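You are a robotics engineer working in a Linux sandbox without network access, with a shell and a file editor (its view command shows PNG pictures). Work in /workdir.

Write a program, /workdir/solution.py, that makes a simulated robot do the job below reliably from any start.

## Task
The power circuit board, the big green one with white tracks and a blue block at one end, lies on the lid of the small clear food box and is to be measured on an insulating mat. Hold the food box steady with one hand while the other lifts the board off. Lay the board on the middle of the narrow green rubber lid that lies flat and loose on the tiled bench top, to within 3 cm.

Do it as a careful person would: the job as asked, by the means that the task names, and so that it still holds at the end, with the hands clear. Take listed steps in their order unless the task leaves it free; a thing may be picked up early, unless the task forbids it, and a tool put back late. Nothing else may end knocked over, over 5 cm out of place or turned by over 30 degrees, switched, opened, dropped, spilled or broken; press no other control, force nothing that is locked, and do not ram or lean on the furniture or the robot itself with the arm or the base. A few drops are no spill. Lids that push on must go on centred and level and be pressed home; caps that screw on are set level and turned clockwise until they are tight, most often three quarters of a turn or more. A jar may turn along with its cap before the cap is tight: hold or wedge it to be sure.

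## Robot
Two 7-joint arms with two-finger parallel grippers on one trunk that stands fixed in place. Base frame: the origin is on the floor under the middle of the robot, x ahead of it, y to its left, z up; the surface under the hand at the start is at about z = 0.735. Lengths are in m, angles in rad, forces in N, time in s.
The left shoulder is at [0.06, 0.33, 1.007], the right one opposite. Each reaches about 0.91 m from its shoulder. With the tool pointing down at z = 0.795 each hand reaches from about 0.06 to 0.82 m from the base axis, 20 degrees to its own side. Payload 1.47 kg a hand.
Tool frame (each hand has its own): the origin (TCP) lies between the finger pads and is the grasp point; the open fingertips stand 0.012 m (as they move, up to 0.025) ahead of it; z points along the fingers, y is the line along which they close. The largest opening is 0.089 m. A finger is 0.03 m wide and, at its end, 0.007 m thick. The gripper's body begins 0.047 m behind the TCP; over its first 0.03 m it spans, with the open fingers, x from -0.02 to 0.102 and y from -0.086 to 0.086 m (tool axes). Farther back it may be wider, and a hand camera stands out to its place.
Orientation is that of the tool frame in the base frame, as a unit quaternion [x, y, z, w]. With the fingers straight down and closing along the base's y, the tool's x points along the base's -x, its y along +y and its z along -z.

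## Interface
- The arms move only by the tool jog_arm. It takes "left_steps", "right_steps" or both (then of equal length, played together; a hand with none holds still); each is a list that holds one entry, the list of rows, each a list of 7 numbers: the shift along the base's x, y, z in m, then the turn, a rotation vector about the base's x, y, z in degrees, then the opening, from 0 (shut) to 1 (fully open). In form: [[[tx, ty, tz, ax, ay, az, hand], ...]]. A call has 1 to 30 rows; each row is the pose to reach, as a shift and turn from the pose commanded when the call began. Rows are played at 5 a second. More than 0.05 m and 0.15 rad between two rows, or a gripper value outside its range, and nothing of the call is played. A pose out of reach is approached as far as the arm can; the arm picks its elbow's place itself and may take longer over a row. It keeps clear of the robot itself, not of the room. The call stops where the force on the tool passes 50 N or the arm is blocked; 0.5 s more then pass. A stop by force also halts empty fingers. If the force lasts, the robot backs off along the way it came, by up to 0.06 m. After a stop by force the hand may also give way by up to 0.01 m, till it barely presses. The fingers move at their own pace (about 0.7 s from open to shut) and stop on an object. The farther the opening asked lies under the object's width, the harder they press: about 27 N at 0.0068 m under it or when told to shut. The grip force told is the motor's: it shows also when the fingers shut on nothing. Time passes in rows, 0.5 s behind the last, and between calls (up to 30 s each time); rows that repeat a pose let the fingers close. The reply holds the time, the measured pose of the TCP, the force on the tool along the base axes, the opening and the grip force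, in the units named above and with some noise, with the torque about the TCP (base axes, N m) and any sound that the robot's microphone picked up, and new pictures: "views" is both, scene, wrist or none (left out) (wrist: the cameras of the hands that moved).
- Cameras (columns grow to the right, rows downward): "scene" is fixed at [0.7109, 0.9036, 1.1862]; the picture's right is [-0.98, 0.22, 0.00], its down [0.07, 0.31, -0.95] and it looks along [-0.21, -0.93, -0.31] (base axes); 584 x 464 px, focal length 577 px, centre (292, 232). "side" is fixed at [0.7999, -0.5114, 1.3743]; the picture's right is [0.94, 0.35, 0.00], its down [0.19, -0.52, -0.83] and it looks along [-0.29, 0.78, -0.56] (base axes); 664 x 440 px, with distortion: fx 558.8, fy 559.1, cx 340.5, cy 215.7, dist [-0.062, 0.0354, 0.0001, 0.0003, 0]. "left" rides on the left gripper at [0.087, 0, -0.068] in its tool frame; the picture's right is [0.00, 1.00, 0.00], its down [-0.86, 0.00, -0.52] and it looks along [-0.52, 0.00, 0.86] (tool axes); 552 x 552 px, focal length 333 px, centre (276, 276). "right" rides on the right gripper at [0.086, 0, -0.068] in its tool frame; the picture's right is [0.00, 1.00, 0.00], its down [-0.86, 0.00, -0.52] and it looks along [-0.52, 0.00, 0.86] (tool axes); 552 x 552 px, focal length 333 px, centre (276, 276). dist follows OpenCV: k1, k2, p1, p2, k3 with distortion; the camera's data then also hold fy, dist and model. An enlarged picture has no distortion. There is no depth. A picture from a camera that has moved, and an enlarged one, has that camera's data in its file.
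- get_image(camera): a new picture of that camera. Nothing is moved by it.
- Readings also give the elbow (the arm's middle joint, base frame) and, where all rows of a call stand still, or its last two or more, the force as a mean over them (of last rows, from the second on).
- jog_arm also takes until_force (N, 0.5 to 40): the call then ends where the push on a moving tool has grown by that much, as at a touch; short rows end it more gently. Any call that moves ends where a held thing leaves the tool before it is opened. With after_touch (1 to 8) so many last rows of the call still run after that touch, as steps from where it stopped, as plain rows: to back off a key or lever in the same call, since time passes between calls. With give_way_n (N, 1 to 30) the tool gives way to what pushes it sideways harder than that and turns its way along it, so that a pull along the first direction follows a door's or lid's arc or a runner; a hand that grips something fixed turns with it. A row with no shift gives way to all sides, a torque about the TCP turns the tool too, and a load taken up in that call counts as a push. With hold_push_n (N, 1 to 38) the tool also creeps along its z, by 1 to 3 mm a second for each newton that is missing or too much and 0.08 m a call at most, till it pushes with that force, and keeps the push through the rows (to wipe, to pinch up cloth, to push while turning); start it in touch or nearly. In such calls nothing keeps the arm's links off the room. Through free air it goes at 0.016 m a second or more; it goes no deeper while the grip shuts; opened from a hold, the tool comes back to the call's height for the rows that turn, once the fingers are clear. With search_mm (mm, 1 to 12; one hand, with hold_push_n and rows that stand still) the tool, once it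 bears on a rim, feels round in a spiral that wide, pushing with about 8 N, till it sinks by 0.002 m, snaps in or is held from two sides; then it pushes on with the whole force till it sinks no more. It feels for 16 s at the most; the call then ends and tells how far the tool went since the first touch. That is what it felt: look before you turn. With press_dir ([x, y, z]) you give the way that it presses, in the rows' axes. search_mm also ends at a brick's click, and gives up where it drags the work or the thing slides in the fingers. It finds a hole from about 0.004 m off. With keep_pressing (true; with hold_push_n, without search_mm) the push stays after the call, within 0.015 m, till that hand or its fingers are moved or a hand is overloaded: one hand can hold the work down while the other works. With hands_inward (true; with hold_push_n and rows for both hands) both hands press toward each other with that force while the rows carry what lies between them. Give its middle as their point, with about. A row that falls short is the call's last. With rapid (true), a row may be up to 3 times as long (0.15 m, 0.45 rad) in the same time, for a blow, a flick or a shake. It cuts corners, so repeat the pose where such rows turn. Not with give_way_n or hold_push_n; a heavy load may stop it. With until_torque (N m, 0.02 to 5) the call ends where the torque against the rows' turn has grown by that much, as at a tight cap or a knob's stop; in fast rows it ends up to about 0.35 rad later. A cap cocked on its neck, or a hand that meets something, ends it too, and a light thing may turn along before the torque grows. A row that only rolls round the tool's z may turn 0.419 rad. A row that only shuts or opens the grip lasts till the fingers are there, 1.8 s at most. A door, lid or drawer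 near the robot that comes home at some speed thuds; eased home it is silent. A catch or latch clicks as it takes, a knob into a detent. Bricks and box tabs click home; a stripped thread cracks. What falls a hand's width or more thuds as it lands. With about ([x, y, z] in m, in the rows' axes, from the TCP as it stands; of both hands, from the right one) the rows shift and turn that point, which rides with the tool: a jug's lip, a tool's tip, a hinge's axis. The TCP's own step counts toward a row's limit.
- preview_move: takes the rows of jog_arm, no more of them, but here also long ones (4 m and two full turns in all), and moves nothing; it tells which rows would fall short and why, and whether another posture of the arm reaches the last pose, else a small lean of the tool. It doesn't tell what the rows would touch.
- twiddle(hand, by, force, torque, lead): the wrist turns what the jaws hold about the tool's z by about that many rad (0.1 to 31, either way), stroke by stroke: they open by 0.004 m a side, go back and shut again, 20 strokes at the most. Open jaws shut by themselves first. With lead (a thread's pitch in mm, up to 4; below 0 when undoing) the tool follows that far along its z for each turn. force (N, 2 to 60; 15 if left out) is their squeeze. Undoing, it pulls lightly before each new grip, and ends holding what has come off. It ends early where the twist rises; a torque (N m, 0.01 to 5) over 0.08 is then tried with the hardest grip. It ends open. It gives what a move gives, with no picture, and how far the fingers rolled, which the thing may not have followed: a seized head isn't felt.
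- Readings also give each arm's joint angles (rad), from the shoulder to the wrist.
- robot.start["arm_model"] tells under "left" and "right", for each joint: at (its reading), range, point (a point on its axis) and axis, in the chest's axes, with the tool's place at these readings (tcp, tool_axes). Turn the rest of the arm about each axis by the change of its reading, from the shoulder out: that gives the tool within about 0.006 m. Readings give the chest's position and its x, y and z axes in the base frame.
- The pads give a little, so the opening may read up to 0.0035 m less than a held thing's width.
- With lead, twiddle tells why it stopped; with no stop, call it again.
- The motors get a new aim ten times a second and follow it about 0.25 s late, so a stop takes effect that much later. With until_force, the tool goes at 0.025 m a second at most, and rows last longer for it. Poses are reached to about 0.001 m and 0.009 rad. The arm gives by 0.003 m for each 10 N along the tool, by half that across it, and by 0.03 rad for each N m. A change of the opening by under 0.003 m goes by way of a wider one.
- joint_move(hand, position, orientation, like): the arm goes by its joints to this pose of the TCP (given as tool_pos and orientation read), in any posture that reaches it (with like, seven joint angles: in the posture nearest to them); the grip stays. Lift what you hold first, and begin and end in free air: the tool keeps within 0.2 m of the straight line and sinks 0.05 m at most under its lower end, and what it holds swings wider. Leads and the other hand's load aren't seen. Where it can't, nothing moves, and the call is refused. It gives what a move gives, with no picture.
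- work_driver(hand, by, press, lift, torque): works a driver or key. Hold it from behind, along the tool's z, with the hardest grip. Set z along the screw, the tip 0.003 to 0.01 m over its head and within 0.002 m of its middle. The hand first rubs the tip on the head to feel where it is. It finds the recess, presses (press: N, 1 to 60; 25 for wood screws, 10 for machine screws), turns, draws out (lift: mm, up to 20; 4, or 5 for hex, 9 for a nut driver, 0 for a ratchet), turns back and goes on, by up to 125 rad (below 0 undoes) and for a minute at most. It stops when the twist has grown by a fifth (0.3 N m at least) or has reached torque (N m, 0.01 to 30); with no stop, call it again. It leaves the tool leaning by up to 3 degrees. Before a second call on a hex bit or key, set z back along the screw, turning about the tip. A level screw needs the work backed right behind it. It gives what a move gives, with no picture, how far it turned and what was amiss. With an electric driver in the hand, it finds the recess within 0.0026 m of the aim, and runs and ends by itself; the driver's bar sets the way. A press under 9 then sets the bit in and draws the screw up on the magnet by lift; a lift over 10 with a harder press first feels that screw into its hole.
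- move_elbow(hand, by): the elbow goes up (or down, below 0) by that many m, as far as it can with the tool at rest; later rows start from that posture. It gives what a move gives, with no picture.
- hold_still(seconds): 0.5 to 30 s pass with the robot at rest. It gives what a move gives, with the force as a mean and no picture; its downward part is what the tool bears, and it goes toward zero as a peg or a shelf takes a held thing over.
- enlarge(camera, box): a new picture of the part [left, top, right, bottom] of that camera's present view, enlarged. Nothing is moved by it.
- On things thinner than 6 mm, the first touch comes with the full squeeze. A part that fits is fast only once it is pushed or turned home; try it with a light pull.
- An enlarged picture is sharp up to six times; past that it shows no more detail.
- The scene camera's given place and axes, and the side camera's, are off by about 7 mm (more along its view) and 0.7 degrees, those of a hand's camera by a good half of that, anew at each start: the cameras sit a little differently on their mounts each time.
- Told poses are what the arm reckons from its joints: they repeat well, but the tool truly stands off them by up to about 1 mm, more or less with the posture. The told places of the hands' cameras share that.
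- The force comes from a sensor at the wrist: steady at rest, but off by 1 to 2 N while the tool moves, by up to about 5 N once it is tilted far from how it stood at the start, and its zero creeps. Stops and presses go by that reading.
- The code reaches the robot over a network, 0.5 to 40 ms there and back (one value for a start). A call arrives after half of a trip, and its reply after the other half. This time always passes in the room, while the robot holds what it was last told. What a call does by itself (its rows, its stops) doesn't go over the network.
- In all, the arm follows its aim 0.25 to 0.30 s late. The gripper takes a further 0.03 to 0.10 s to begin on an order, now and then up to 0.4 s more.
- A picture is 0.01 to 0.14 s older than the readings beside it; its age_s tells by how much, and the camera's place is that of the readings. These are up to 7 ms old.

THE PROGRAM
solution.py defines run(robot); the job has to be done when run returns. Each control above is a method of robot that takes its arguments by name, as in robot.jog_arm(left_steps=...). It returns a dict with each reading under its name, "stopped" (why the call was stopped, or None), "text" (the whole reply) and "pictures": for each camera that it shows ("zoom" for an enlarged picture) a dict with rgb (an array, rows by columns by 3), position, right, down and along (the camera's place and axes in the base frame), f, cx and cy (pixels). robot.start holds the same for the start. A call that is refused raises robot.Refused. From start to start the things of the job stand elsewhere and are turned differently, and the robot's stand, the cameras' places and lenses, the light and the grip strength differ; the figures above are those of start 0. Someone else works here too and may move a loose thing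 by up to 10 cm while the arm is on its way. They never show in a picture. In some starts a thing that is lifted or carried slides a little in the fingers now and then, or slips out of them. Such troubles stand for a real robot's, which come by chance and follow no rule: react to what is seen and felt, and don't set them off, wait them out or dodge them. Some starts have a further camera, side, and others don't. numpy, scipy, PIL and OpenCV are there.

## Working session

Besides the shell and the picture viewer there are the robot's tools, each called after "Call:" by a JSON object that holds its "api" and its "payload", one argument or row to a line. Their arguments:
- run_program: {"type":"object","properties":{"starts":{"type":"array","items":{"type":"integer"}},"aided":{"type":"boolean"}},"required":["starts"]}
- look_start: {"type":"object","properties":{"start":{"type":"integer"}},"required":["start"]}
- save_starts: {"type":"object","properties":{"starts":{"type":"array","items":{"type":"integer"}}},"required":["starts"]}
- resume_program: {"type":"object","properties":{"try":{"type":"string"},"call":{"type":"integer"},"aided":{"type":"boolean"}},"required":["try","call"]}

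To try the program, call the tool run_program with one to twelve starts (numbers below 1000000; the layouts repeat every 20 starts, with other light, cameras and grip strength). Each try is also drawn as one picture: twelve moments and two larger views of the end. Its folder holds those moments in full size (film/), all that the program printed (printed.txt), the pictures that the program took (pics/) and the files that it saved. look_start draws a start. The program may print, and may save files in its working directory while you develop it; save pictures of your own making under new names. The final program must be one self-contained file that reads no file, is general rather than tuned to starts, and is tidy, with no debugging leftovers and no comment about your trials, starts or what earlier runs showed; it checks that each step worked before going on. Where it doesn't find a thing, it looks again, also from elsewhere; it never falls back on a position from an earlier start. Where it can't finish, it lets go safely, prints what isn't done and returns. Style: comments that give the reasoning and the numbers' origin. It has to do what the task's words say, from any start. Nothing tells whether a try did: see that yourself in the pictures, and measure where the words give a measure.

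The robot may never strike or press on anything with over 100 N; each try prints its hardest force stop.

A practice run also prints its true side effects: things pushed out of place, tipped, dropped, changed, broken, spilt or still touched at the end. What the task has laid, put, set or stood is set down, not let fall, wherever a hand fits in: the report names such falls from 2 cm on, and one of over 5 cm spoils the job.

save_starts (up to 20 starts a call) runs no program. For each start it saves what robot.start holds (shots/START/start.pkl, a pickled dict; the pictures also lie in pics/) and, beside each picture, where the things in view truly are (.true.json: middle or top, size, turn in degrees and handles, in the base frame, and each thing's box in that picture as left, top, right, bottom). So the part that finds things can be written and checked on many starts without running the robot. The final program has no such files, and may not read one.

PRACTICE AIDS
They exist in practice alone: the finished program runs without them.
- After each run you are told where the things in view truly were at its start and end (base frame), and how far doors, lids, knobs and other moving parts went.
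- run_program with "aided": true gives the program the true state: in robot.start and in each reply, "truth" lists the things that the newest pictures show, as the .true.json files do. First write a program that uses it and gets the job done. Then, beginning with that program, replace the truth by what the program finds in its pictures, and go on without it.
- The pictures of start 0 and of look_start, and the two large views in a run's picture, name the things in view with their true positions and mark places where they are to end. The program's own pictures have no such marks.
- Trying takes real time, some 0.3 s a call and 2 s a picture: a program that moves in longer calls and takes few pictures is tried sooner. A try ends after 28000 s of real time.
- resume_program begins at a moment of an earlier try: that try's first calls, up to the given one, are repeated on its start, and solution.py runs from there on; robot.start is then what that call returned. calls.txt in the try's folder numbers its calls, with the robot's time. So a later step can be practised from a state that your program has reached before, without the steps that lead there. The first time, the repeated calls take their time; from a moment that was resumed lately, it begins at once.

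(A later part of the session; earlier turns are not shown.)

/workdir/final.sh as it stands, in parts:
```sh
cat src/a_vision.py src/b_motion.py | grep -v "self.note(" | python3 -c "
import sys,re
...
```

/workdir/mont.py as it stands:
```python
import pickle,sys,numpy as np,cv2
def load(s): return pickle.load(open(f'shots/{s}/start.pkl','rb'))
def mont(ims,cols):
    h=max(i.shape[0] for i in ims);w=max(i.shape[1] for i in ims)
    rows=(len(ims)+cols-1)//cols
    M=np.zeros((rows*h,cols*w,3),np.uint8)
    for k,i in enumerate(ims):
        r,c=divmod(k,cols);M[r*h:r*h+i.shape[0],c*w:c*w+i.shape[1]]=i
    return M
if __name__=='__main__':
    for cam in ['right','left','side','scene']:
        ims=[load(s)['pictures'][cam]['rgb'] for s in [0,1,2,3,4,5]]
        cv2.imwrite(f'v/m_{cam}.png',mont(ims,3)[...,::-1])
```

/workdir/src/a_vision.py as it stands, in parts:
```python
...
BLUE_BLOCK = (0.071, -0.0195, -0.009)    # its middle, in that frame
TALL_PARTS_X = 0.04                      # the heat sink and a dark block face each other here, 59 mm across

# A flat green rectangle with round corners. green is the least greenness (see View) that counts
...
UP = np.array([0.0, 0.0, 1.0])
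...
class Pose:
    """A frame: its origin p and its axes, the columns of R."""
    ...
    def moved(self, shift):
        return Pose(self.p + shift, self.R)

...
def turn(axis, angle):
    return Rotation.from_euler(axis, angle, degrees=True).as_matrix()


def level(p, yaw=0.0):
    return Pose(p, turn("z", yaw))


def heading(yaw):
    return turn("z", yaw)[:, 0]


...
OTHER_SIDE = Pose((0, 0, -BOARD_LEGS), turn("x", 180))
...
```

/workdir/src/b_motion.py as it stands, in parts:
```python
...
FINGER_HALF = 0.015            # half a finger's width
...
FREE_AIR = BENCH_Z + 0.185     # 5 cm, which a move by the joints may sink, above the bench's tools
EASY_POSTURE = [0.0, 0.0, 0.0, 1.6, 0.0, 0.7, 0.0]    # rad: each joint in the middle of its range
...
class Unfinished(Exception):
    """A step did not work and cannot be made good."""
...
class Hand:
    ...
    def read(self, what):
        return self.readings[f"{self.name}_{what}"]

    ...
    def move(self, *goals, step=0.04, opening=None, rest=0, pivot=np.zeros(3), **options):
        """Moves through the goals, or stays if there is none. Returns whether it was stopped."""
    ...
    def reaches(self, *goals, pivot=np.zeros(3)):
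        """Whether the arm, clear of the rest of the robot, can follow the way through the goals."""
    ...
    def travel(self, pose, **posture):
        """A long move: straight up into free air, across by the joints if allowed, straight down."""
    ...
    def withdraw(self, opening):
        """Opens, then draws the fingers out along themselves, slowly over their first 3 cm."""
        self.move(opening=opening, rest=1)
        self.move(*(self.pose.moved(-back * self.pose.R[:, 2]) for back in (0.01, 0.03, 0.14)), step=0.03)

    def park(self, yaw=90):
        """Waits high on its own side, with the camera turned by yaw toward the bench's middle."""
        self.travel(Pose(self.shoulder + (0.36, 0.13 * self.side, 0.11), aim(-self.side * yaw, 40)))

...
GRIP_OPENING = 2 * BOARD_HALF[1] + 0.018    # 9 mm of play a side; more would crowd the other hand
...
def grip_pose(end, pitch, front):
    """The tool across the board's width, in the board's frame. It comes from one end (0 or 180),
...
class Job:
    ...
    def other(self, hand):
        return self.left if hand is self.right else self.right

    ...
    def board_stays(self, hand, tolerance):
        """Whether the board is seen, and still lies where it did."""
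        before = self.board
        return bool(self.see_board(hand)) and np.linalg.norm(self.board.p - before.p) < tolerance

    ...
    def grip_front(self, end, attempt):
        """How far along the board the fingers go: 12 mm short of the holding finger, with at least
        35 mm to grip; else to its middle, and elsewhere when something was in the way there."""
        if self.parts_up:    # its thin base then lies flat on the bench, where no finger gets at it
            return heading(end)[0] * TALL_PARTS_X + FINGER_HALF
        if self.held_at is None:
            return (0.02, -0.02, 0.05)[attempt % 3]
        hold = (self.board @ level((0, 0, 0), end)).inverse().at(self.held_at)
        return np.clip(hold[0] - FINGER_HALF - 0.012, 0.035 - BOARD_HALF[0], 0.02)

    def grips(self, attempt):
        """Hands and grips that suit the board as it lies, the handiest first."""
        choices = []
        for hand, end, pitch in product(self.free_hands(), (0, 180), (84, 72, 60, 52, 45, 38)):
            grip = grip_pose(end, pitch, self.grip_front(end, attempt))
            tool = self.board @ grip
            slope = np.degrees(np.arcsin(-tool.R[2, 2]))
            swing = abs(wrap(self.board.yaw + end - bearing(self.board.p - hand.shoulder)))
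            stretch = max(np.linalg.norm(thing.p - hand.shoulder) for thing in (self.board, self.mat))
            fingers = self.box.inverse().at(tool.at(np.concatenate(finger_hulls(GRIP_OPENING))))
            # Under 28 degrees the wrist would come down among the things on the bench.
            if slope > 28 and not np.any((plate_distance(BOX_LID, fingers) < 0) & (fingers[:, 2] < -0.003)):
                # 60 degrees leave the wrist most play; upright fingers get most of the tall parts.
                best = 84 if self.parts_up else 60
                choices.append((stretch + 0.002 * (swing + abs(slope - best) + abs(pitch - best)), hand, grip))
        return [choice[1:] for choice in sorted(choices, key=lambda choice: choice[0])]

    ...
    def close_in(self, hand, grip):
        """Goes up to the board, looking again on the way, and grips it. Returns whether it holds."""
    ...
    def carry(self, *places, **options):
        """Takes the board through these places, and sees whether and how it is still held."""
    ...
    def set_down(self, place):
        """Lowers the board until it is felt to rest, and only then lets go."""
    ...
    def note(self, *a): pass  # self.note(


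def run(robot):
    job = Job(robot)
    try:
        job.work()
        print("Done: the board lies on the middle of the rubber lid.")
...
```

```bash
cd /workdir && python3 - <<'EOF'
def rep(a,b):
    global s
    assert s.count(a)==1, a
    s=s.replace(a,b)
p='src/a_vision.py'
s=open(p).read()
rep('''TALL_PARTS_X = 0.04                      # the heat sink and a dark block face each other here, 59 mm across
''','''TALL_PARTS = (0.04, 0.0027, 0.0)         # midway between the heat sink and a dark block, 59 mm across
''')
open(p,'w').write(s)
p='src/b_motion.py'
s=open(p).read()
rep('''        if self.parts_up:    # its thin base then lies flat on the bench, where no finger gets at it
            return heading(end)[0] * TALL_PARTS_X + FINGER_HALF
''','')
rep('''            grip = grip_pose(end, pitch, self.grip_front(end, attempt))
''','''            grip = grip_pose(end, pitch, self.grip_front(end, attempt))
            if self.parts_up:    # its thin base lies flat on the bench, where no finger gets at it
                grip = grip_pose(end, pitch, FINGER_HALF).moved(TALL_PARTS)
''')
open(p,'w').write(s)
EOF
cat > src/y_flip.py <<'EOF'


# ===== dev: stage an overturned board =====
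import os as _os
_S = int(_os.getcwd().split("start")[-1])
_lay0 = Job.lay_board
def _lay(self):
    if getattr(self, "_over", False): return _lay0(self)
    self._over = True
    giver, taker = self.worker, self.other(self.worker)
    flat = level((0.5, 0.12, FREE_AIR), 0)
    on_edge = Pose(flat.p, turn("x", -90 * giver.side))
    taker.park()
    self.carry(flat, on_edge)
    self.board, self.parts_up = self.board @ OTHER_SIDE, True
    grip = grip_pose(0, 84, FINGER_HALF).moved(TALL_PARTS)
    goal = self.board @ grip
    taker.move(opening=GRIP_OPENING)
    ok = taker.travel(goal.moved(-0.14 * goal.R[:, 2]), like=EASY_POSTURE) and self.board_stays(taker, 0.03) and self.close_in(taker, grip)
    self.note("inject", ok)
    if not ok: raise Unfinished("staging failed")
    giver.withdraw(GRIP_OPENING); giver.park()
    self.carry(level(self.board.p, 0))
    rng = np.random.default_rng(_S)
    for _ in range(20):
        share = (0, 0.6, 1.0)[_S // 100 % 3]
        p = self.mat.p + share * (np.array([self.box.p[0] - 0.22, self.box.p[1] + 0.04, 0.74]) - self.mat.p)
        place = level((*p[:2], 0.757), rng.uniform(-180, 180))
        if self.worker.reaches(*map(self.tool_for, (place.moved(0.07 * UP), place)), pivot=self.in_hand.p): break
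    self.carry(place.moved(0.07 * UP)); self.carry(place.moved(0.015 * UP))
    self.set_down(place)
    self.note("inject", "staged", place)
    self.board, self.parts_up = level(place.p + (0.03, -0.02, 0.07), place.yaw + 30), False
    raise Dropped
Job.lay_board = _lay
EOF
cat src/a_vision.py src/b_motion.py src/z_dev.py src/y_flip.py > solution.py; python3 -c "import ast;ast.parse(open('solution.py').read())"
cat > sm2.sh <<'EOF'
for d in $(ls -d runs/$1_start* | sort -V); do echo "== $d"; sed 's/ err .*//' $d/log.txt | sed -n '/inject/,$p' | grep -v " mat \| hold \|at grip None\|carry \| down True" | cut -c1-135; done
EOF
```

```text
(no output)
```

Call:
{"api": "run_program", "payload": {
  "starts": [20101,20202,20304,20407],
  "aided": true
}}

```text
start 20101: the program ran to its end; ended at 115 s after 67 calls; force stops 0; side effects: none; picture: runs/021_start20101/film.png
truly, at the start (base frame, m): small food box middle [0.855, 0.056, 0.797], turned -112.0 degrees; power circuit board middle [0.844, 0.061, 0.829], turned -77.0 degrees; spare green lid middle [0.496, 0.272, 0.737], turned 4.0 degrees; soldering gun plug middle [0.568, -0.075, 0.773], turned -99.0 degrees; black clip lead middle [0.719, 0.142, 0.752]; power strip switch middle [0.599, -0.08, 0.765], turned to 12.0 degrees (shut -12.0, open 12.0); key scrap board middle [0.675, 0.505, 0.746], turned -80.0 degrees; red clip lead middle [0.717, 0.128, 0.75]; yellow scrap board middle [0.698, 0.528, 0.758], turned -58.0 degrees; soldering gun cord middle [0.629, -0.071, 0.758]; long nose pliers middle [0.829, 0.319, 0.785], turned -98.0 degrees; crocodile clip middle [0.77, 0.112, 0.782], turned -40.0 degrees; red clip jaw middle [0.769, 0.113, 0.787], turned to -0.0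 degrees (shut 0.0, open 28.0); long nose pliers handle middle [0.815, 0.34, 0.785], turned to 0.0 degrees (shut 0.0, open 32.0); black multimeter lead middle [0.803, 0.206, 0.776]; black clip jaw middle [0.784, 0.128, 0.787], turned to -0.0 degrees (shut 0.0, open 28.0)
truly, at the end (base frame, m): small food box middle [0.855, 0.054, 0.797], turned -112.0 degrees; power circuit board middle [0.501, 0.141, 0.746], turned -90.0 degrees; spare green lid middle [0.496, 0.272, 0.737], turned 4.0 degrees; black clip lead middle [0.719, 0.142, 0.752]; red clip lead middle [0.717, 0.128, 0.75]; soldering gun plug middle [0.568, -0.075, 0.773], turned -99.0 degrees; key scrap board middle [0.675, 0.505, 0.746], turned -80.0 degrees; long nose pliers middle [0.829, 0.319, 0.785], turned -98.0 degrees; black multimeter lead middle [0.803, 0.206, 0.776]; long nose pliers handle middle [0.815, 0.34, 0.785], turned to 0.0 degrees (shut 0.0, open 32.0); crocodile clip middle [0.77, 0.112, 0.782], turned -40.0 degrees; red clip jaw middle [0.769, 0.113, 0.787], turned to -0.0 degrees (shut 0.0, open 28.0); crocodile clip middle [0.785, 0.128, 0.782], turned 10.0 degrees; black clip jaw middle [0.784, 0.128, 0.787], turned to -0.0 degrees (shut 0.0, open 28.0); black multimeter probe middle [0.829, 0.178, 0.784], turned 1.0 degrees; solder spool middle [0.836, 0.276, 0.79], turned -70.0 degrees
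truly, parts that move: power strip switch turns from -12 (shut) to 12 (open) degrees: 12 at the start, 12 to 12 on the way, 12 at the end; red clip jaw turns from 0 (shut) to 28 (open) degrees: -0 at the start, -0 to -0 on the way, -0 at the end; long nose pliers handle turns from 0 (shut) to 32 (open) degrees: 0 at the start, 0 to 0 on the way, 0 at the end; black clip jaw turns from 0 (shut) to 28 (open) degrees: -0 at the start, -0 to -0 on the way, -0 at the end; front stand clip turns from 0 (shut) to 28 (open) degrees: -0 at the start, -0 to -0 on the way, -0 at the end; soldering gun trigger slides from 0 (shut) to 4 (open) mm: -0 at the start, -0 to -0 on the way, -0 at the end; combination pliers handle turns from 0 (shut) to 32 (open) degrees: -0 at the start, -0 to -0 on the way, -0 at the end
Not done: staging failed. The board has still to be laid on the middle of the rubber lid.

start 20202: the program ran to its end; ended at 121 s after 71 calls; force stops 0; side effects: none; picture: runs/021_start20202/film.png
truly, at the start (base frame, m): small food box middle [0.805, 0.056, 0.797], turned -112.0 degrees; power circuit board middle [0.794, 0.061, 0.829], turned -77.0 degrees; spare green lid middle [0.472, 0.11, 0.737], turned -7.0 degrees; soldering gun plug middle [0.518, -0.075, 0.773], turned -99.0 degrees; power strip switch middle [0.549, -0.08, 0.765], turned to 12.0 degrees (shut -12.0, open 12.0); soldering gun cord middle [0.579, -0.071, 0.758]; power strip middle [0.597, -0.087, 0.748], turned -99.0 degrees; red analogue probe middle [0.731, -0.116, 0.784], turned -161.0 degrees; steel wire middle [0.747, -0.15, 0.782], turned -90.0 degrees; red multimeter probe middle [0.67, 0.065, 0.739], turned 70.0 degrees; steel cap middle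 [0.691, -0.227, 0.743], turned -90.0 degrees; black clip lead middle [0.669, 0.142, 0.752]; black analogue probe middle [0.753, -0.022, 0.784], turned 122.0 degrees; thermostat middle [0.74, -0.236, 0.79], turned -55.0 degrees; red clip lead middle [0.667, 0.128, 0.75]; paper scrap middle [0.766, -0.031, 0.78], its own corners [[0.731, -0.018, 0.78], [0.744, -0.061, 0.78], [0.802, -0.044, 0.78], [0.789, -0.001, 0.78]], 100% lying open
truly, at the end (base frame, m): small food box middle [0.806, 0.055, 0.797], turned -113.0 degrees; power circuit board middle [0.501, 0.136, 0.751], turned -94.0 degrees; spare green lid middle [0.472, 0.11, 0.737], turned -7.0 degrees; black clip lead middle [0.669, 0.142, 0.752]; red clip lead middle [0.667, 0.128, 0.75]; crocodile clip middle [0.72, 0.112, 0.782], turned -40.0 degrees; red clip jaw middle [0.719, 0.113, 0.787], turned to -0.0 degrees (shut 0.0, open 28.0); black clip jaw middle [0.734, 0.128, 0.787], turned to -0.0 degrees (shut 0.0, open 28.0); crocodile clip middle [0.735, 0.128, 0.782], turned 10.0 degrees; black multimeter lead middle [0.753, 0.206, 0.776]; red multimeter probe middle [0.67, 0.065, 0.739], turned 70.0 degrees; black multimeter probe middle [0.779, 0.178, 0.784], turned 1.0 degrees; red multimeter lead middle [0.759, 0.133, 0.774]; soldering gun plug middle [0.518, -0.075, 0.773], turned -99.0 degrees; long nose pliers middle [0.779, 0.319, 0.785], turned -98.0 degrees; solder spool middle [0.786, 0.276, 0.79], turned -70.0 degrees
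truly, parts that move: power strip switch turns from -12 (shut) to 12 (open) degrees: 12 at the start, 12 to 12 on the way, 12 at the end; red clip jaw turns from 0 (shut) to 28 (open) degrees: -0 at the start, -0 to -0 on the way, -0 at the end; black clip jaw turns from 0 (shut) to 28 (open) degrees: -0 at the start, -0 to -0 on the way, -0 at the end; front stand clip turns from 0 (shut) to 28 (open) degrees: -0 at the start, -0 to -0 on the way, -0 at the end; soldering gun trigger slides from 0 (shut) to 4 (open) mm: -0 at the start, -0 to -0 on the way, -0 at the end; combination pliers handle turns from 0 (shut) to 32 (open) degrees: -0 at the start, -0 to -0 on the way, -0 at the end; long nose pliers handle turns from 0 (shut) to 32 (open) degrees: 0 at the start, 0 to 0 on the way, 0 at the end
Not done: staging failed. The board has still to be laid on the middle of the rubber lid.

start 20304: the program ran to its end; ended at 129 s after 66 calls; force stops 0; side effects: none; picture: runs/021_start20304/film.png
truly, at the start (base frame, m): small food box middle [0.805, 0.056, 0.797], turned -112.0 degrees; power circuit board middle [0.794, 0.061, 0.829], turned -77.0 degrees; spare green lid middle [0.365, 0.212, 0.737], turned -166.0 degrees; soldering gun plug middle [0.518, -0.075, 0.773], turned -99.0 degrees; power strip switch middle [0.549, -0.08, 0.765], turned to 12.0 degrees (shut -12.0, open 12.0); soldering gun cord middle [0.579, -0.071, 0.758]; power strip middle [0.597, -0.087, 0.748], turned -99.0 degrees; black clip lead middle [0.669, 0.142, 0.752]; red clip lead middle [0.667, 0.128, 0.75]; red clip jaw middle [0.719, 0.113, 0.787], turned to -0.0 degrees (shut 0.0, open 28.0); crocodile clip middle [0.72, 0.112, 0.782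], turned -40.0 degrees
truly, at the end (base frame, m): small food box middle [0.805, 0.055, 0.797], turned -112.0 degrees; power circuit board middle [0.499, 0.142, 0.746], turned -90.0 degrees; spare green lid middle [0.365, 0.212, 0.737], turned -166.0 degrees; black clip lead middle [0.669, 0.142, 0.752]; red clip lead middle [0.667, 0.128, 0.75]; long nose pliers middle [0.779, 0.319, 0.785], turned -98.0 degrees; long nose pliers handle middle [0.765, 0.34, 0.785], turned to 0.0 degrees (shut 0.0, open 32.0); black multimeter lead middle [0.753, 0.206, 0.776]; soldering gun plug middle [0.518, -0.075, 0.773], turned -99.0 degrees; solder spool middle [0.786, 0.276, 0.79], turned -70.0 degrees; black multimeter probe middle [0.779, 0.178, 0.784], turned 1.0 degrees; black clip jaw middle [0.734, 0.128, 0.787], turned to -0.0 degrees (shut 0.0, open 28.0); key scrap board middle [0.625, 0.505, 0.746], turned -80.0 degrees; crocodile clip middle [0.735, 0.128, 0.782], turned 10.0 degrees; power strip switch middle [0.549, -0.08, 0.765], turned to 12.0 degrees (shut -12.0, open 12.0); yellow scrap board middle [0.648, 0.528, 0.758], turned -58.0 degrees
truly, parts that move: power strip switch turns from -12 (shut) to 12 (open) degrees: 12 at the start, 12 to 12 on the way, 12 at the end; red clip jaw turns from 0 (shut) to 28 (open) degrees: -0 at the start, -0 to -0 on the way, -0 at the end; black clip jaw turns from 0 (shut) to 28 (open) degrees: -0 at the start, -0 to -0 on the way, -0 at the end; front stand clip turns from 0 (shut) to 28 (open) degrees: -0 at the start, -0 to -0 on the way, -0 at the end; soldering gun trigger slides from 0 (shut) to 4 (open) mm: -0 at the start, -0 to -0 on the way, -0 at the end; combination pliers handle turns from 0 (shut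) to 32 (open) degrees: -0 at the start, -0 to -0 on the way, -0 at the end; long nose pliers handle turns from 0 (shut) to 32 (open) degrees: 0 at the start, 0 to 0 on the way, 0 at the end
Not done: staging failed. The board has still to be laid on the middle of the rubber lid.

start 20407: the program ran to its end; ended at 128 s after 72 calls; force stops 0; side effects: none; picture: runs/021_start20407/film.png
truly, at the start (base frame, m): small food box middle [0.805, 0.056, 0.797], turned -112.0 degrees; power circuit board middle [0.794, 0.061, 0.829], turned -77.0 degrees; spare green lid middle [0.383, 0.268, 0.737], turned 126.0 degrees; soldering gun plug middle [0.518, -0.075, 0.773], turned -99.0 degrees; power strip switch middle [0.549, -0.08, 0.765], turned to 12.0 degrees (shut -12.0, open 12.0); soldering gun cord middle [0.579, -0.071, 0.758]; power strip middle [0.597, -0.087, 0.748], turned -99.0 degrees; red analogue probe middle [0.731, -0.116, 0.784], turned -161.0 degrees; key scrap board middle [0.625, 0.505, 0.746], turned -80.0 degrees; steel wire middle [0.747, -0.15, 0.782], turned -90.0 degrees; black analogue probe middle [0.753, -0.022, 0.784], turned 122.0 degrees; yellow scrap board middle [0.648, 0.528, 0.758], turned -58.0 degrees; red multimeter probe middle [0.67, 0.065, 0.739], turned 70.0 degrees; paper scrap middle [0.766, -0.031, 0.78], its own corners [[0.731, -0.018, 0.78], [0.744, -0.061, 0.78], [0.802, -0.044, 0.78], [0.789, -0.001, 0.78]], 100% lying open; thermostat middle [0.74, -0.236, 0.79], turned -55.0 degrees; long nose pliers handle middle [0.765, 0.34, 0.785], turned to 0.0 degrees (shut 0.0, open 32.0)
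truly, at the end (base frame, m): small food box middle [0.805, 0.055, 0.797], turned -113.0 degrees; power circuit board middle [0.502, 0.138, 0.746], turned -93.0 degrees; spare green lid middle [0.383, 0.268, 0.737], turned 126.0 degrees; black clip lead middle [0.669, 0.142, 0.752]; red clip lead middle [0.667, 0.128, 0.75]; crocodile clip middle [0.72, 0.112, 0.782], turned -40.0 degrees; red clip jaw middle [0.719, 0.113, 0.787], turned to -0.0 degrees (shut 0.0, open 28.0); black clip jaw middle [0.734, 0.128, 0.787], turned to -0.0 degrees (shut 0.0, open 28.0); crocodile clip middle [0.735, 0.128, 0.782], turned 10.0 degrees; black multimeter lead middle [0.753, 0.206, 0.776]; red multimeter probe middle [0.67, 0.065, 0.739], turned 70.0 degrees; black multimeter probe middle [0.779, 0.178, 0.784], turned 1.0 degrees; red multimeter lead middle [0.759, 0.133, 0.774]; long nose pliers middle [0.779, 0.319, 0.785], turned -98.0 degrees; solder spool middle [0.786, 0.276, 0.79], turned -70.0 degrees; soldering gun plug middle [0.518, -0.075, 0.773], turned -99.0 degrees
truly, parts that move: power strip switch turns from -12 (shut) to 12 (open) degrees: 12 at the start, 12 to 12 on the way, 12 at the end; long nose pliers handle turns from 0 (shut) to 32 (open) degrees: 0 at the start, 0 to 0 on the way, 0 at the end; cooker power key slides from 0 (shut) to 2 (open) mm: -0 at the start, -0 to -0 on the way, -0 at the end; cooker lock key slides from 0 (shut) to 1 (open) mm: -0 at the start, -0 to -0 on the way, -0 at the end; red clip jaw turns from 0 (shut) to 28 (open) degrees: -0 at the start, -0 to -0 on the way, -0 at the end; black clip jaw turns from 0 (shut) to 28 (open) degrees: -0 at the start, -0 to -0 on the way, -0 at the end; front stand clip turns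 from 0 (shut) to 28 (open) degrees: -0 at the start, -0 to -0 on the way, -0 at the end; soldering gun trigger slides from 0 (shut) to 4 (open) mm: -0 at the start, -0 to -0 on the way, -0 at the end
Not done: staging failed. The board has still to be laid on the middle of the rubber lid.
```

```bash
cd /workdir && sh sm2.sh 021
```

```text
== runs/021_start20101
75.7 inject False
== runs/021_start20202
78.7 inject False
== runs/021_start20304
74.8 inject False
== runs/021_start20407
89.4 inject False
```

```bash
cd /workdir && tail -12 runs/021_start20101/log.txt | sed 's/ err .*//' | cut -c1-150; tail -12 runs/021_start20101/calls.txt | tr '\n' ';'; ls runs/021_start20101/pics/*.png | tail -5; python3 - <<'EOF'
import cv2,glob
from mont import mont
ims=[cv2.imread(sorted(glob.glob(f'runs/021_start{s}/pics/*left.png'))[-1])[...,::-1] for s in (20101,20202,20304)]
cv2.imwrite('v/a.png',mont(ims,3)[...,::-1])
EOF
```

```text
48.5 held 0.019 0.0235 10.2 [0.4, -0.2, 6.3]
48.5 grip right 12.43 60.07 60 [-61.3   0.   11.8] False
55.5 at grip None [0.6 0.7 0.2]
56.8 gripped 0.064 27.9 [-0.5, 0.7, 5.4] [0.2, 0.9, 0.1]
58.2 carry False 0.064 [0.5, 1.0, -1.3] [0.7 0.2 0.3] 0.5053
58.2 hold 0.0227 8.4 5.6
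60.2 carry False 0.064 [0.1, 0.9, -0.7] [ 0.1 -0.4 -0.2] 0.08235
72.2 carry False 0.064 [0.0, 0.8, -1.4] [0.2 0.9 0.5] 0.3654
75.7 inject False
92.9 carry False 0.064 [0.3, 0.8, -1.2] [ 0.4 -1.3 -0.4] 0.3015
111.8 carry True 0.064 [0.0, 1.2, -0.1] [-0.   0.3 -0.3] 0.1608
111.8 down True (0.501 0.139 0.756 y0 t0.1)
56 72.2 s get_image;57 73.4 s jog_arm;58 75.7 s joint_move;59 75.7 s get_image;60 92.9 s jog_arm;61 92.9 s get_image;62 99.5 s jog_arm;63 106.1 s jog_arm;64 111.8 s jog_arm;65 111.8 s get_image;66 113.0 s jog_arm;67 114.8 s jog_arm;runs/021_start20101/pics/059_right.png
runs/021_start20101/pics/067_right.png
runs/021_start20101/pics/070_left.png
runs/021_start20101/pics/073_right.png
runs/021_start20101/pics/080_right.png
```

View /workdir/v/a.png

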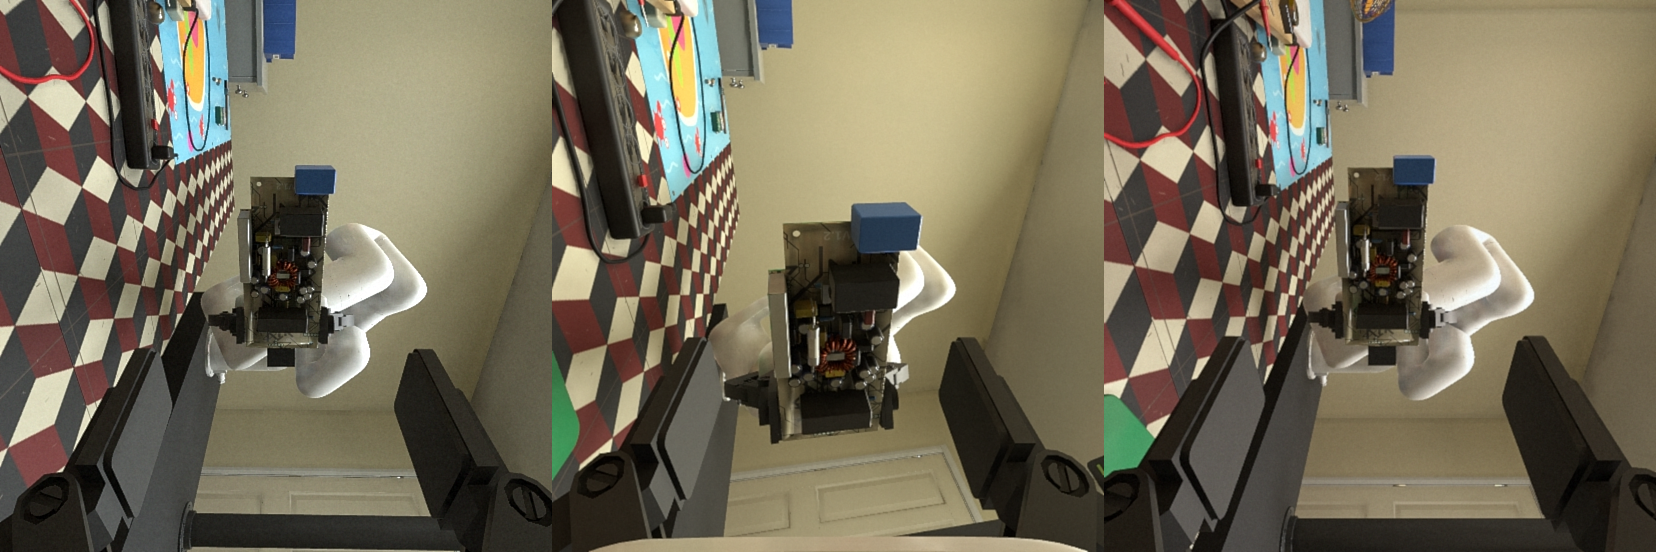

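```bash
cd /workdir && python3 - <<'EOF'
p='src/y_flip.py'
s=open(p).read()
s=s.replace('''    ok = taker.travel(''','''    self.see_board = lambda hand: True
    ok = taker.travel(''').replace('''    self.note("inject", ok)
''','''    self.note("inject", ok); del self.see_board
''')
open(p,'w').write(s)
EOF
cat src/a_vision.py src/b_motion.py src/z_dev.py src/y_flip.py > solution.py
```

```text
(no output)
```

Call:
{"api": "run_program", "payload": {
  "starts": [20101,20202,20304,20407]
}}

```text
start 20101: the program ran to its end; ended at 560 s after 195 calls; force stops 0; side effects: none; picture: runs/022_start20101/film.png
truly, at the start (base frame, m): small food box middle [0.855, 0.056, 0.797], turned -112.0 degrees; power circuit board middle [0.844, 0.061, 0.829], turned -77.0 degrees; spare green lid middle [0.496, 0.272, 0.737], turned 4.0 degrees; soldering gun plug middle [0.568, -0.075, 0.773], turned -99.0 degrees; black clip lead middle [0.719, 0.142, 0.752]; power strip switch middle [0.599, -0.08, 0.765], turned to 12.0 degrees (shut -12.0, open 12.0); key scrap board middle [0.675, 0.505, 0.746], turned -80.0 degrees; red clip lead middle [0.717, 0.128, 0.75]; yellow scrap board middle [0.698, 0.528, 0.758], turned -58.0 degrees; soldering gun cord middle [0.629, -0.071, 0.758]; long nose pliers middle [0.829, 0.319, 0.785], turned -98.0 degrees; crocodile clip middle [0.77, 0.112, 0.782], turned -40.0 degrees; red clip jaw middle [0.769, 0.113, 0.787], turned to -0.0 degrees (shut 0.0, open 28.0); long nose pliers handle middle [0.815, 0.34, 0.785], turned to 0.0 degrees (shut 0.0, open 32.0); black multimeter lead middle [0.803, 0.206, 0.776]; black clip jaw middle [0.784, 0.128, 0.787], turned to -0.0 degrees (shut 0.0, open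 28.0)
truly, at the end (base frame, m): small food box middle [0.854, 0.056, 0.797], turned -112.0 degrees; power circuit board middle [0.494, 0.273, 0.75], turned 36.0 degrees; spare green lid middle [0.496, 0.272, 0.737], turned 4.0 degrees; black clip lead middle [0.719, 0.142, 0.752]; red clip lead middle [0.717, 0.128, 0.75]; crocodile clip middle [0.77, 0.112, 0.782], turned -40.0 degrees; red clip jaw middle [0.769, 0.113, 0.787], turned to -0.0 degrees (shut 0.0, open 28.0); red multimeter probe middle [0.72, 0.065, 0.739], turned 70.0 degrees; black multimeter lead middle [0.803, 0.206, 0.776]; crocodile clip middle [0.785, 0.128, 0.782], turned 10.0 degrees; black clip jaw middle [0.784, 0.128, 0.787], turned to -0.0 degrees (shut 0.0, open 28.0); black multimeter probe middle [0.829, 0.178, 0.784], turned 1.0 degrees; long nose pliers middle [0.829, 0.319, 0.785], turned -98.0 degrees; key scrap board middle [0.675, 0.505, 0.746], turned -80.0 degrees; long nose pliers handle middle [0.815, 0.34, 0.785], turned to 0.0 degrees (shut 0.0, open 32.0); red multimeter lead middle [0.809, 0.133, 0.774]
truly, parts that move: power strip switch turns from -12 (shut) to 12 (open) degrees: 12 at the start, 12 to 12 on the way, 12 at the end; red clip jaw turns from 0 (shut) to 28 (open) degrees: -0 at the start, -0 to -0 on the way, -0 at the end; long nose pliers handle turns from 0 (shut) to 32 (open) degrees: 0 at the start, 0 to 0 on the way, 0 at the end; black clip jaw turns from 0 (shut) to 28 (open) degrees: -0 at the start, -0 to -0 on the way, -0 at the end; front stand clip turns from 0 (shut) to 28 (open) degrees: -0 at the start, -0 to -0 on the way, -0 at the end; soldering gun trigger slides from 0 (shut) to 4 (open) mm: -0 at the start, -0 to -0 on the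 way, -0 at the end; combination pliers handle turns from 0 (shut) to 32 (open) degrees: -0 at the start, -0 to -0 on the way, -0 at the end
The board slipped out of the fingers; it is picked up again.
Not done: the board does not lie on the middle of the rubber lid. The board has still to be laid on the middle of the rubber lid.

start 20202: the program ran to its end; ended at 162 s after 137 calls; force stops 0; side effects: none; picture: runs/022_start20202/film.png
truly, at the start (base frame, m): small food box middle [0.805, 0.056, 0.797], turned -112.0 degrees; power circuit board middle [0.794, 0.061, 0.829], turned -77.0 degrees; spare green lid middle [0.472, 0.11, 0.737], turned -7.0 degrees; soldering gun plug middle [0.518, -0.075, 0.773], turned -99.0 degrees; power strip switch middle [0.549, -0.08, 0.765], turned to 12.0 degrees (shut -12.0, open 12.0); soldering gun cord middle [0.579, -0.071, 0.758]; power strip middle [0.597, -0.087, 0.748], turned -99.0 degrees; red analogue probe middle [0.731, -0.116, 0.784], turned -161.0 degrees; steel wire middle [0.747, -0.15, 0.782], turned -90.0 degrees; red multimeter probe middle [0.67, 0.065, 0.739], turned 70.0 degrees; steel cap middle [0.691, -0.227, 0.743], turned -90.0 degrees; black clip lead middle [0.669, 0.142, 0.752]; black analogue probe middle [0.753, -0.022, 0.784], turned 122.0 degrees; thermostat middle [0.74, -0.236, 0.79], turned -55.0 degrees; red clip lead middle [0.667, 0.128, 0.75]; paper scrap middle [0.766, -0.031, 0.78], its own corners [[0.731, -0.018, 0.78], [0.744, -0.061, 0.78], [0.802, -0.044, 0.78], [0.789, -0.001, 0.78]], 100% lying open
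truly, at the end (base frame, m): small food box middle [0.807, 0.052, 0.797], turned -112.0 degrees; power circuit board middle [0.479, 0.111, 0.751], turned -96.0 degrees; spare green lid middle [0.477, 0.112, 0.737], turned -6.0 degrees; soldering gun plug middle [0.518, -0.075, 0.773], turned -99.0 degrees; power strip switch middle [0.549, -0.08, 0.765], turned to 12.0 degrees (shut -12.0, open 12.0); soldering gun cord middle [0.579, -0.071, 0.758]; power strip middle [0.597, -0.087, 0.748], turned -99.0 degrees; red multimeter probe middle [0.671, 0.065, 0.739], turned 74.0 degrees; red clip lead middle [0.667, 0.128, 0.75]; black clip lead middle [0.669, 0.142, 0.752]; red clip jaw middle [0.719, 0.113, 0.787], turned to -0.0 degrees (shut 0.0, open 28.0); crocodile clip middle [0.72, 0.112, 0.782], turned -40.0 degrees; crocodile clip middle [0.735, 0.128, 0.782], turned 10.0 degrees; black clip jaw middle [0.734, 0.128, 0.787], turned to -0.0 degrees (shut 0.0, open 28.0); black analogue probe middle [0.753, -0.022, 0.784], turned 122.0 degrees; red analogue probe middle [0.731, -0.116, 0.784], turned -161.0 degrees
truly, parts that move: power strip switch turns from -12 (shut) to 12 (open) degrees: 12 at the start, 12 to 12 on the way, 12 at the end; red clip jaw turns from 0 (shut) to 28 (open) degrees: -0 at the start, -0 to -0 on the way, -0 at the end; black clip jaw turns from 0 (shut) to 28 (open) degrees: -0 at the start, -0 to -0 on the way, -0 at the end; front stand clip turns from 0 (shut) to 28 (open) degrees: -0 at the start, -0 to -0 on the way, -0 at the end; soldering gun trigger slides from 0 (shut) to 4 (open) mm: -0 at the start, -0 to -0 on the way, -0 at the end; combination pliers handle turns from 0 (shut) to 32 (open) degrees: -0 at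 the start, -0 to -0 on the way, -0 at the end; long nose pliers handle turns from 0 (shut) to 32 (open) degrees: 0 at the start, 0 to 0 on the way, 0 at the end
The board slipped out of the fingers; it is picked up again.
Done: the board lies on the middle of the rubber lid.

start 20304: the program ran to its end; ended at 235 s after 157 calls; force stops 0; side effects: none; picture: runs/022_start20304/film.png
truly, at the start (base frame, m): small food box middle [0.805, 0.056, 0.797], turned -112.0 degrees; power circuit board middle [0.794, 0.061, 0.829], turned -77.0 degrees; spare green lid middle [0.365, 0.212, 0.737], turned -166.0 degrees; soldering gun plug middle [0.518, -0.075, 0.773], turned -99.0 degrees; power strip switch middle [0.549, -0.08, 0.765], turned to 12.0 degrees (shut -12.0, open 12.0); soldering gun cord middle [0.579, -0.071, 0.758]; power strip middle [0.597, -0.087, 0.748], turned -99.0 degrees; black clip lead middle [0.669, 0.142, 0.752]; red clip lead middle [0.667, 0.128, 0.75]; red clip jaw middle [0.719, 0.113, 0.787], turned to -0.0 degrees (shut 0.0, open 28.0); crocodile clip middle [0.72, 0.112, 0.782], turned -40.0 degrees
truly, at the end (base frame, m): small food box middle [0.805, 0.055, 0.797], turned -112.0 degrees; power circuit board middle [0.365, 0.215, 0.751], turned -76.0 degrees; spare green lid middle [0.365, 0.212, 0.737], turned -166.0 degrees; soldering gun plug middle [0.518, -0.075, 0.773], turned -99.0 degrees; power strip switch middle [0.549, -0.08, 0.765], turned to 12.0 degrees (shut -12.0, open 12.0); soldering gun cord middle [0.579, -0.071, 0.758]; power strip middle [0.597, -0.087, 0.748], turned -99.0 degrees; red clip lead middle [0.666, 0.125, 0.75]; red multimeter probe middle [0.67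, 0.066, 0.739], turned 69.0 degrees; black clip lead middle [0.669, 0.142, 0.752]; crocodile clip middle [0.72, 0.112, 0.782], turned -40.0 degrees; red clip jaw middle [0.719, 0.113, 0.787], turned to -0.0 degrees (shut 0.0, open 28.0); green carrier bag middle [0.608, 0.587, 0.762]; crocodile clip middle [0.735, 0.128, 0.782], turned 10.0 degrees; key scrap board middle [0.625, 0.505, 0.746], turned -80.0 degrees; black clip jaw middle [0.734, 0.128, 0.787], turned to -0.0 degrees (shut 0.0, open 28.0)
truly, parts that move: power strip switch turns from -12 (shut) to 12 (open) degrees: 12 at the start, 12 to 12 on the way, 12 at the end; red clip jaw turns from 0 (shut) to 28 (open) degrees: -0 at the start, -0 to -0 on the way, -0 at the end; black clip jaw turns from 0 (shut) to 28 (open) degrees: -0 at the start, -0 to -0 on the way, -0 at the end; front stand clip turns from 0 (shut) to 28 (open) degrees: -0 at the start, -0 to -0 on the way, -0 at the end; soldering gun trigger slides from 0 (shut) to 4 (open) mm: -0 at the start, -0 to -0 on the way, -0 at the end; combination pliers handle turns from 0 (shut) to 32 (open) degrees: -0 at the start, -0 to -0 on the way, -0 at the end; long nose pliers handle turns from 0 (shut) to 32 (open) degrees: 0 at the start, 0 to 0 on the way, 0 at the end
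The board slipped out of the fingers; it is picked up again.
Done: the board lies on the middle of the rubber lid.

start 20407: the program ran to its end; ended at 148 s after 120 calls; force stops 0; side effects: none; picture: runs/022_start20407/film.png
truly, at the start (base frame, m): small food box middle [0.805, 0.056, 0.797], turned -112.0 degrees; power circuit board middle [0.794, 0.061, 0.829], turned -77.0 degrees; spare green lid middle [0.383, 0.268, 0.737], turned 126.0 degrees; soldering gun plug middle [0.518, -0.075, 0.773], turned -99.0 degrees; power strip switch middle [0.549, -0.08, 0.765], turned to 12.0 degrees (shut -12.0, open 12.0); soldering gun cord middle [0.579, -0.071, 0.758]; power strip middle [0.597, -0.087, 0.748], turned -99.0 degrees; red analogue probe middle [0.731, -0.116, 0.784], turned -161.0 degrees; key scrap board middle [0.625, 0.505, 0.746], turned -80.0 degrees; steel wire middle [0.747, -0.15, 0.782], turned -90.0 degrees; black analogue probe middle [0.753, -0.022, 0.784], turned 122.0 degrees; yellow scrap board middle [0.648, 0.528, 0.758], turned -58.0 degrees; red multimeter probe middle [0.67, 0.065, 0.739], turned 70.0 degrees; paper scrap middle [0.766, -0.031, 0.78], its own corners [[0.731, -0.018, 0.78], [0.744, -0.061, 0.78], [0.802, -0.044, 0.78], [0.789, -0.001, 0.78]], 100% lying open; thermostat middle [0.74, -0.236, 0.79], turned -55.0 degrees; long nose pliers handle middle [0.765, 0.34, 0.785], turned to 0.0 degrees (shut 0.0, open 32.0)
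truly, at the end (base frame, m): small food box middle [0.805, 0.056, 0.797], turned -113.0 degrees; power circuit board middle [0.384, 0.271, 0.75], turned -145.0 degrees; spare green lid middle [0.383, 0.268, 0.737], turned 126.0 degrees; fan cord middle [0.622, -0.487, 0.742]; soldering gun plug middle [0.518, -0.075, 0.773], turned -99.0 degrees
truly, parts that move: power strip switch turns from -12 (shut) to 12 (open) degrees: 12 at the start, 12 to 12 on the way, 12 at the end; long nose pliers handle turns from 0 (shut) to 32 (open) degrees: 0 at the start, 0 to 0 on the way, 0 at the end; cooker power key slides from 0 (shut) to 2 (open) mm: -0 at the start, -0 to -0 on the way, -0 at the end; cooker lock key slides from 0 (shut) to 1 (open) mm: -0 at the start, -0 to -0 on the way, -0 at the end; red clip jaw turns from 0 (shut) to 28 (open) degrees: -0 at the start, -0 to -0 on the way, -0 at the end; black clip jaw turns from 0 (shut) to 28 (open) degrees: -0 at the start, -0 to -0 on the way, -0 at the end; front stand clip turns from 0 (shut) to 28 (open) degrees: -0 at the start, -0 to -0 on the way, -0 at the end; soldering gun trigger slides from 0 (shut) to 4 (open) mm: -0 at the start, -0 to -0 on the way, -0 at the end
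The board slipped out of the fingers; it is picked up again.
The board could not be turned back; it is laid down with its parts up.
Done: the board lies on the middle of the rubber lid.
```

```bash
cd /workdir && sh sm2.sh 022
```

```text
== runs/022_start20101
85.3 inject True
105.0 inject staged (0.495 0.272 0.757 y-54 t0.0)
105.0 DROPPED (0.525 0.252 0.827 y-24 t0.0)
111.8 board (0.497 0.272 0.758 y-54 t2.3)
111.8 grip left -54.18 84.84 84 [38.   2.7  8.4] True
168.1 board (0.497 0.272 0.759 y-54 t2.6)
168.1 grip left -53.86 84.97 84 [38.   2.7  8.4] True
224.7 board (0.496 0.272 0.759 y-54 t2.8)
224.7 grip left -53.92 84.15 84 [38.   2.7  8.4] True
279.5 board (0.497 0.272 0.758 y-54 t2.6)
279.5 grip left -53.91 84.43 84 [38.   2.7  8.4] True
335.0 board (0.497 0.272 0.759 y-54 t2.8)
335.0 grip left -53.93 84.47 84 [38.   2.7  8.4] True
390.4 board (0.496 0.272 0.759 y-54 t1.9)
390.4 grip left -53.98 84.67 84 [38.   2.7  8.4] True
446.5 board (0.497 0.272 0.758 y-54 t1.6)
446.5 grip left -53.96 84.81 84 [38.   2.7  8.4] True
501.5 board (0.497 0.271 0.758 y-54 t2.5)
501.5 grip left -53.96 84.46 84 [38.   2.7  8.4] True
553.5 board (0.497 0.272 0.758 y-54 t2.6)
553.5 grip left -53.87 84.85 84 [38.   2.7  8.4] True
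== runs/022_start20202
89.9 inject True
109.5 inject staged (0.539 0.101 0.757 y-50 t0.0)
109.5 DROPPED (0.569 0.081 0.827 y-20 t0.0)
115.4 board (0.540 0.100 0.758 y-50 t1.8)
115.4 grip left -50.55 84.92 84 [38.   2.7  8.4] True
125.1 at grip stopped in row 5 (left hand): the force on the tool changed by as much as was asked; the commanded pose now li [ 1.3 -0.5
126.6 gripped 0.0645 21 [-2.5, -1.8, 9.6] [1.4, -0.2, 0.0]
143.6 gripped 0.0639 20.2 [0.1, 0.2, -0.4] [2.3, 0.7, -0.1]
143.6 joints [ 0.1  0.4 -0.2  2.3  1.6  1.6 -1.1] [ 2.5 -1.3 -1.7  2.2  1.9  0.2 -1.8] [ 22.7  32.5 125.4] [ 31.3 -47.1 107.5]
152.3 turned right False (0.483 0.105 0.921 y7 t0.8)
152.3 laying -6.185 -6.185 0
161.9 check (0.477 0.111 0.761 y-7 t0.1) 2.353 -0.1891
== runs/022_start20304
82.0 inject True
101.7 inject staged (0.585 0.096 0.757 y-35 t0.0)
101.7 DROPPED (0.615 0.076 0.827 y-5 t0.0)
107.9 board (0.586 0.097 0.756 y-35 t2.6)
107.9 grip left -34.98 83.82 84 [38.   2.7  8.4] True
117.5 at grip stopped in row 5 (left hand): the force on the tool changed by as much as was asked; the commanded pose now li [ 1.1 -0.8
120.4 board (0.580 0.102 0.744 y-35 t15.4)
120.4 grip left -34.35 80.45 84 [38.   2.7  8.4] True
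187.5 board (0.586 0.097 0.755 y-35 t3.0)
187.5 grip left -34.93 83.04 84 [38.   2.7  8.4] True
197.2 at grip stopped in row 5 (left hand): the force on the tool changed by as much as was asked; the commanded pose now li [ 0.2 -0.2
198.7 gripped 0.0639 27.6 [-1.9, -1.4, 8.0] [1.7, 0.4, 0.5]
216.5 gripped 0.0639 27.6 [-0.3, -0.6, -1.4] [1.9, 0.6, 0.8]
216.5 joints [ 0.1  0.5 -0.5  2.2  1.4  1.9 -1.1] [-0.1  0.7  0.9  2.1  2.2  0.8 -1.5] [ 23.5  34.3 124.8] [ 28.3 -30.6 120.2]
224.8 turned right False (0.460 0.206 0.919 y8 t0.6)
224.8 laying 14.06 14.06 0
235.0 check (0.366 0.215 0.760 y14 t0.2) 1.801 -0.5559
== runs/022_start20407
94.5 inject True
116.8 inject staged (0.383 0.268 0.757 y134 t0.0)
116.8 DROPPED (0.413 0.248 0.827 y164 t0.0)
124.5 board (0.382 0.267 0.754 y134 t4.5)
124.5 grip left -46.01 79.57 84 [42.   2.7  8.4] True
136.0 gripped 0.0589 27.9 [0.2, -0.1, -0.2] [0.6, -0.1, 0.1]
   preview left hand would fall short: row 18, 19, 20 (row 18: joint 1, 6 at its end (1 is at the shoulder); short by 0.002 m and 0.157
138.5 turned left True (0.381 0.267 0.820 y135 t0.3)
138.5 laying -54.56 -54.56 0
148.0 check (0.384 0.271 0.759 y125 t0.4) 3.281 -0.4783
```

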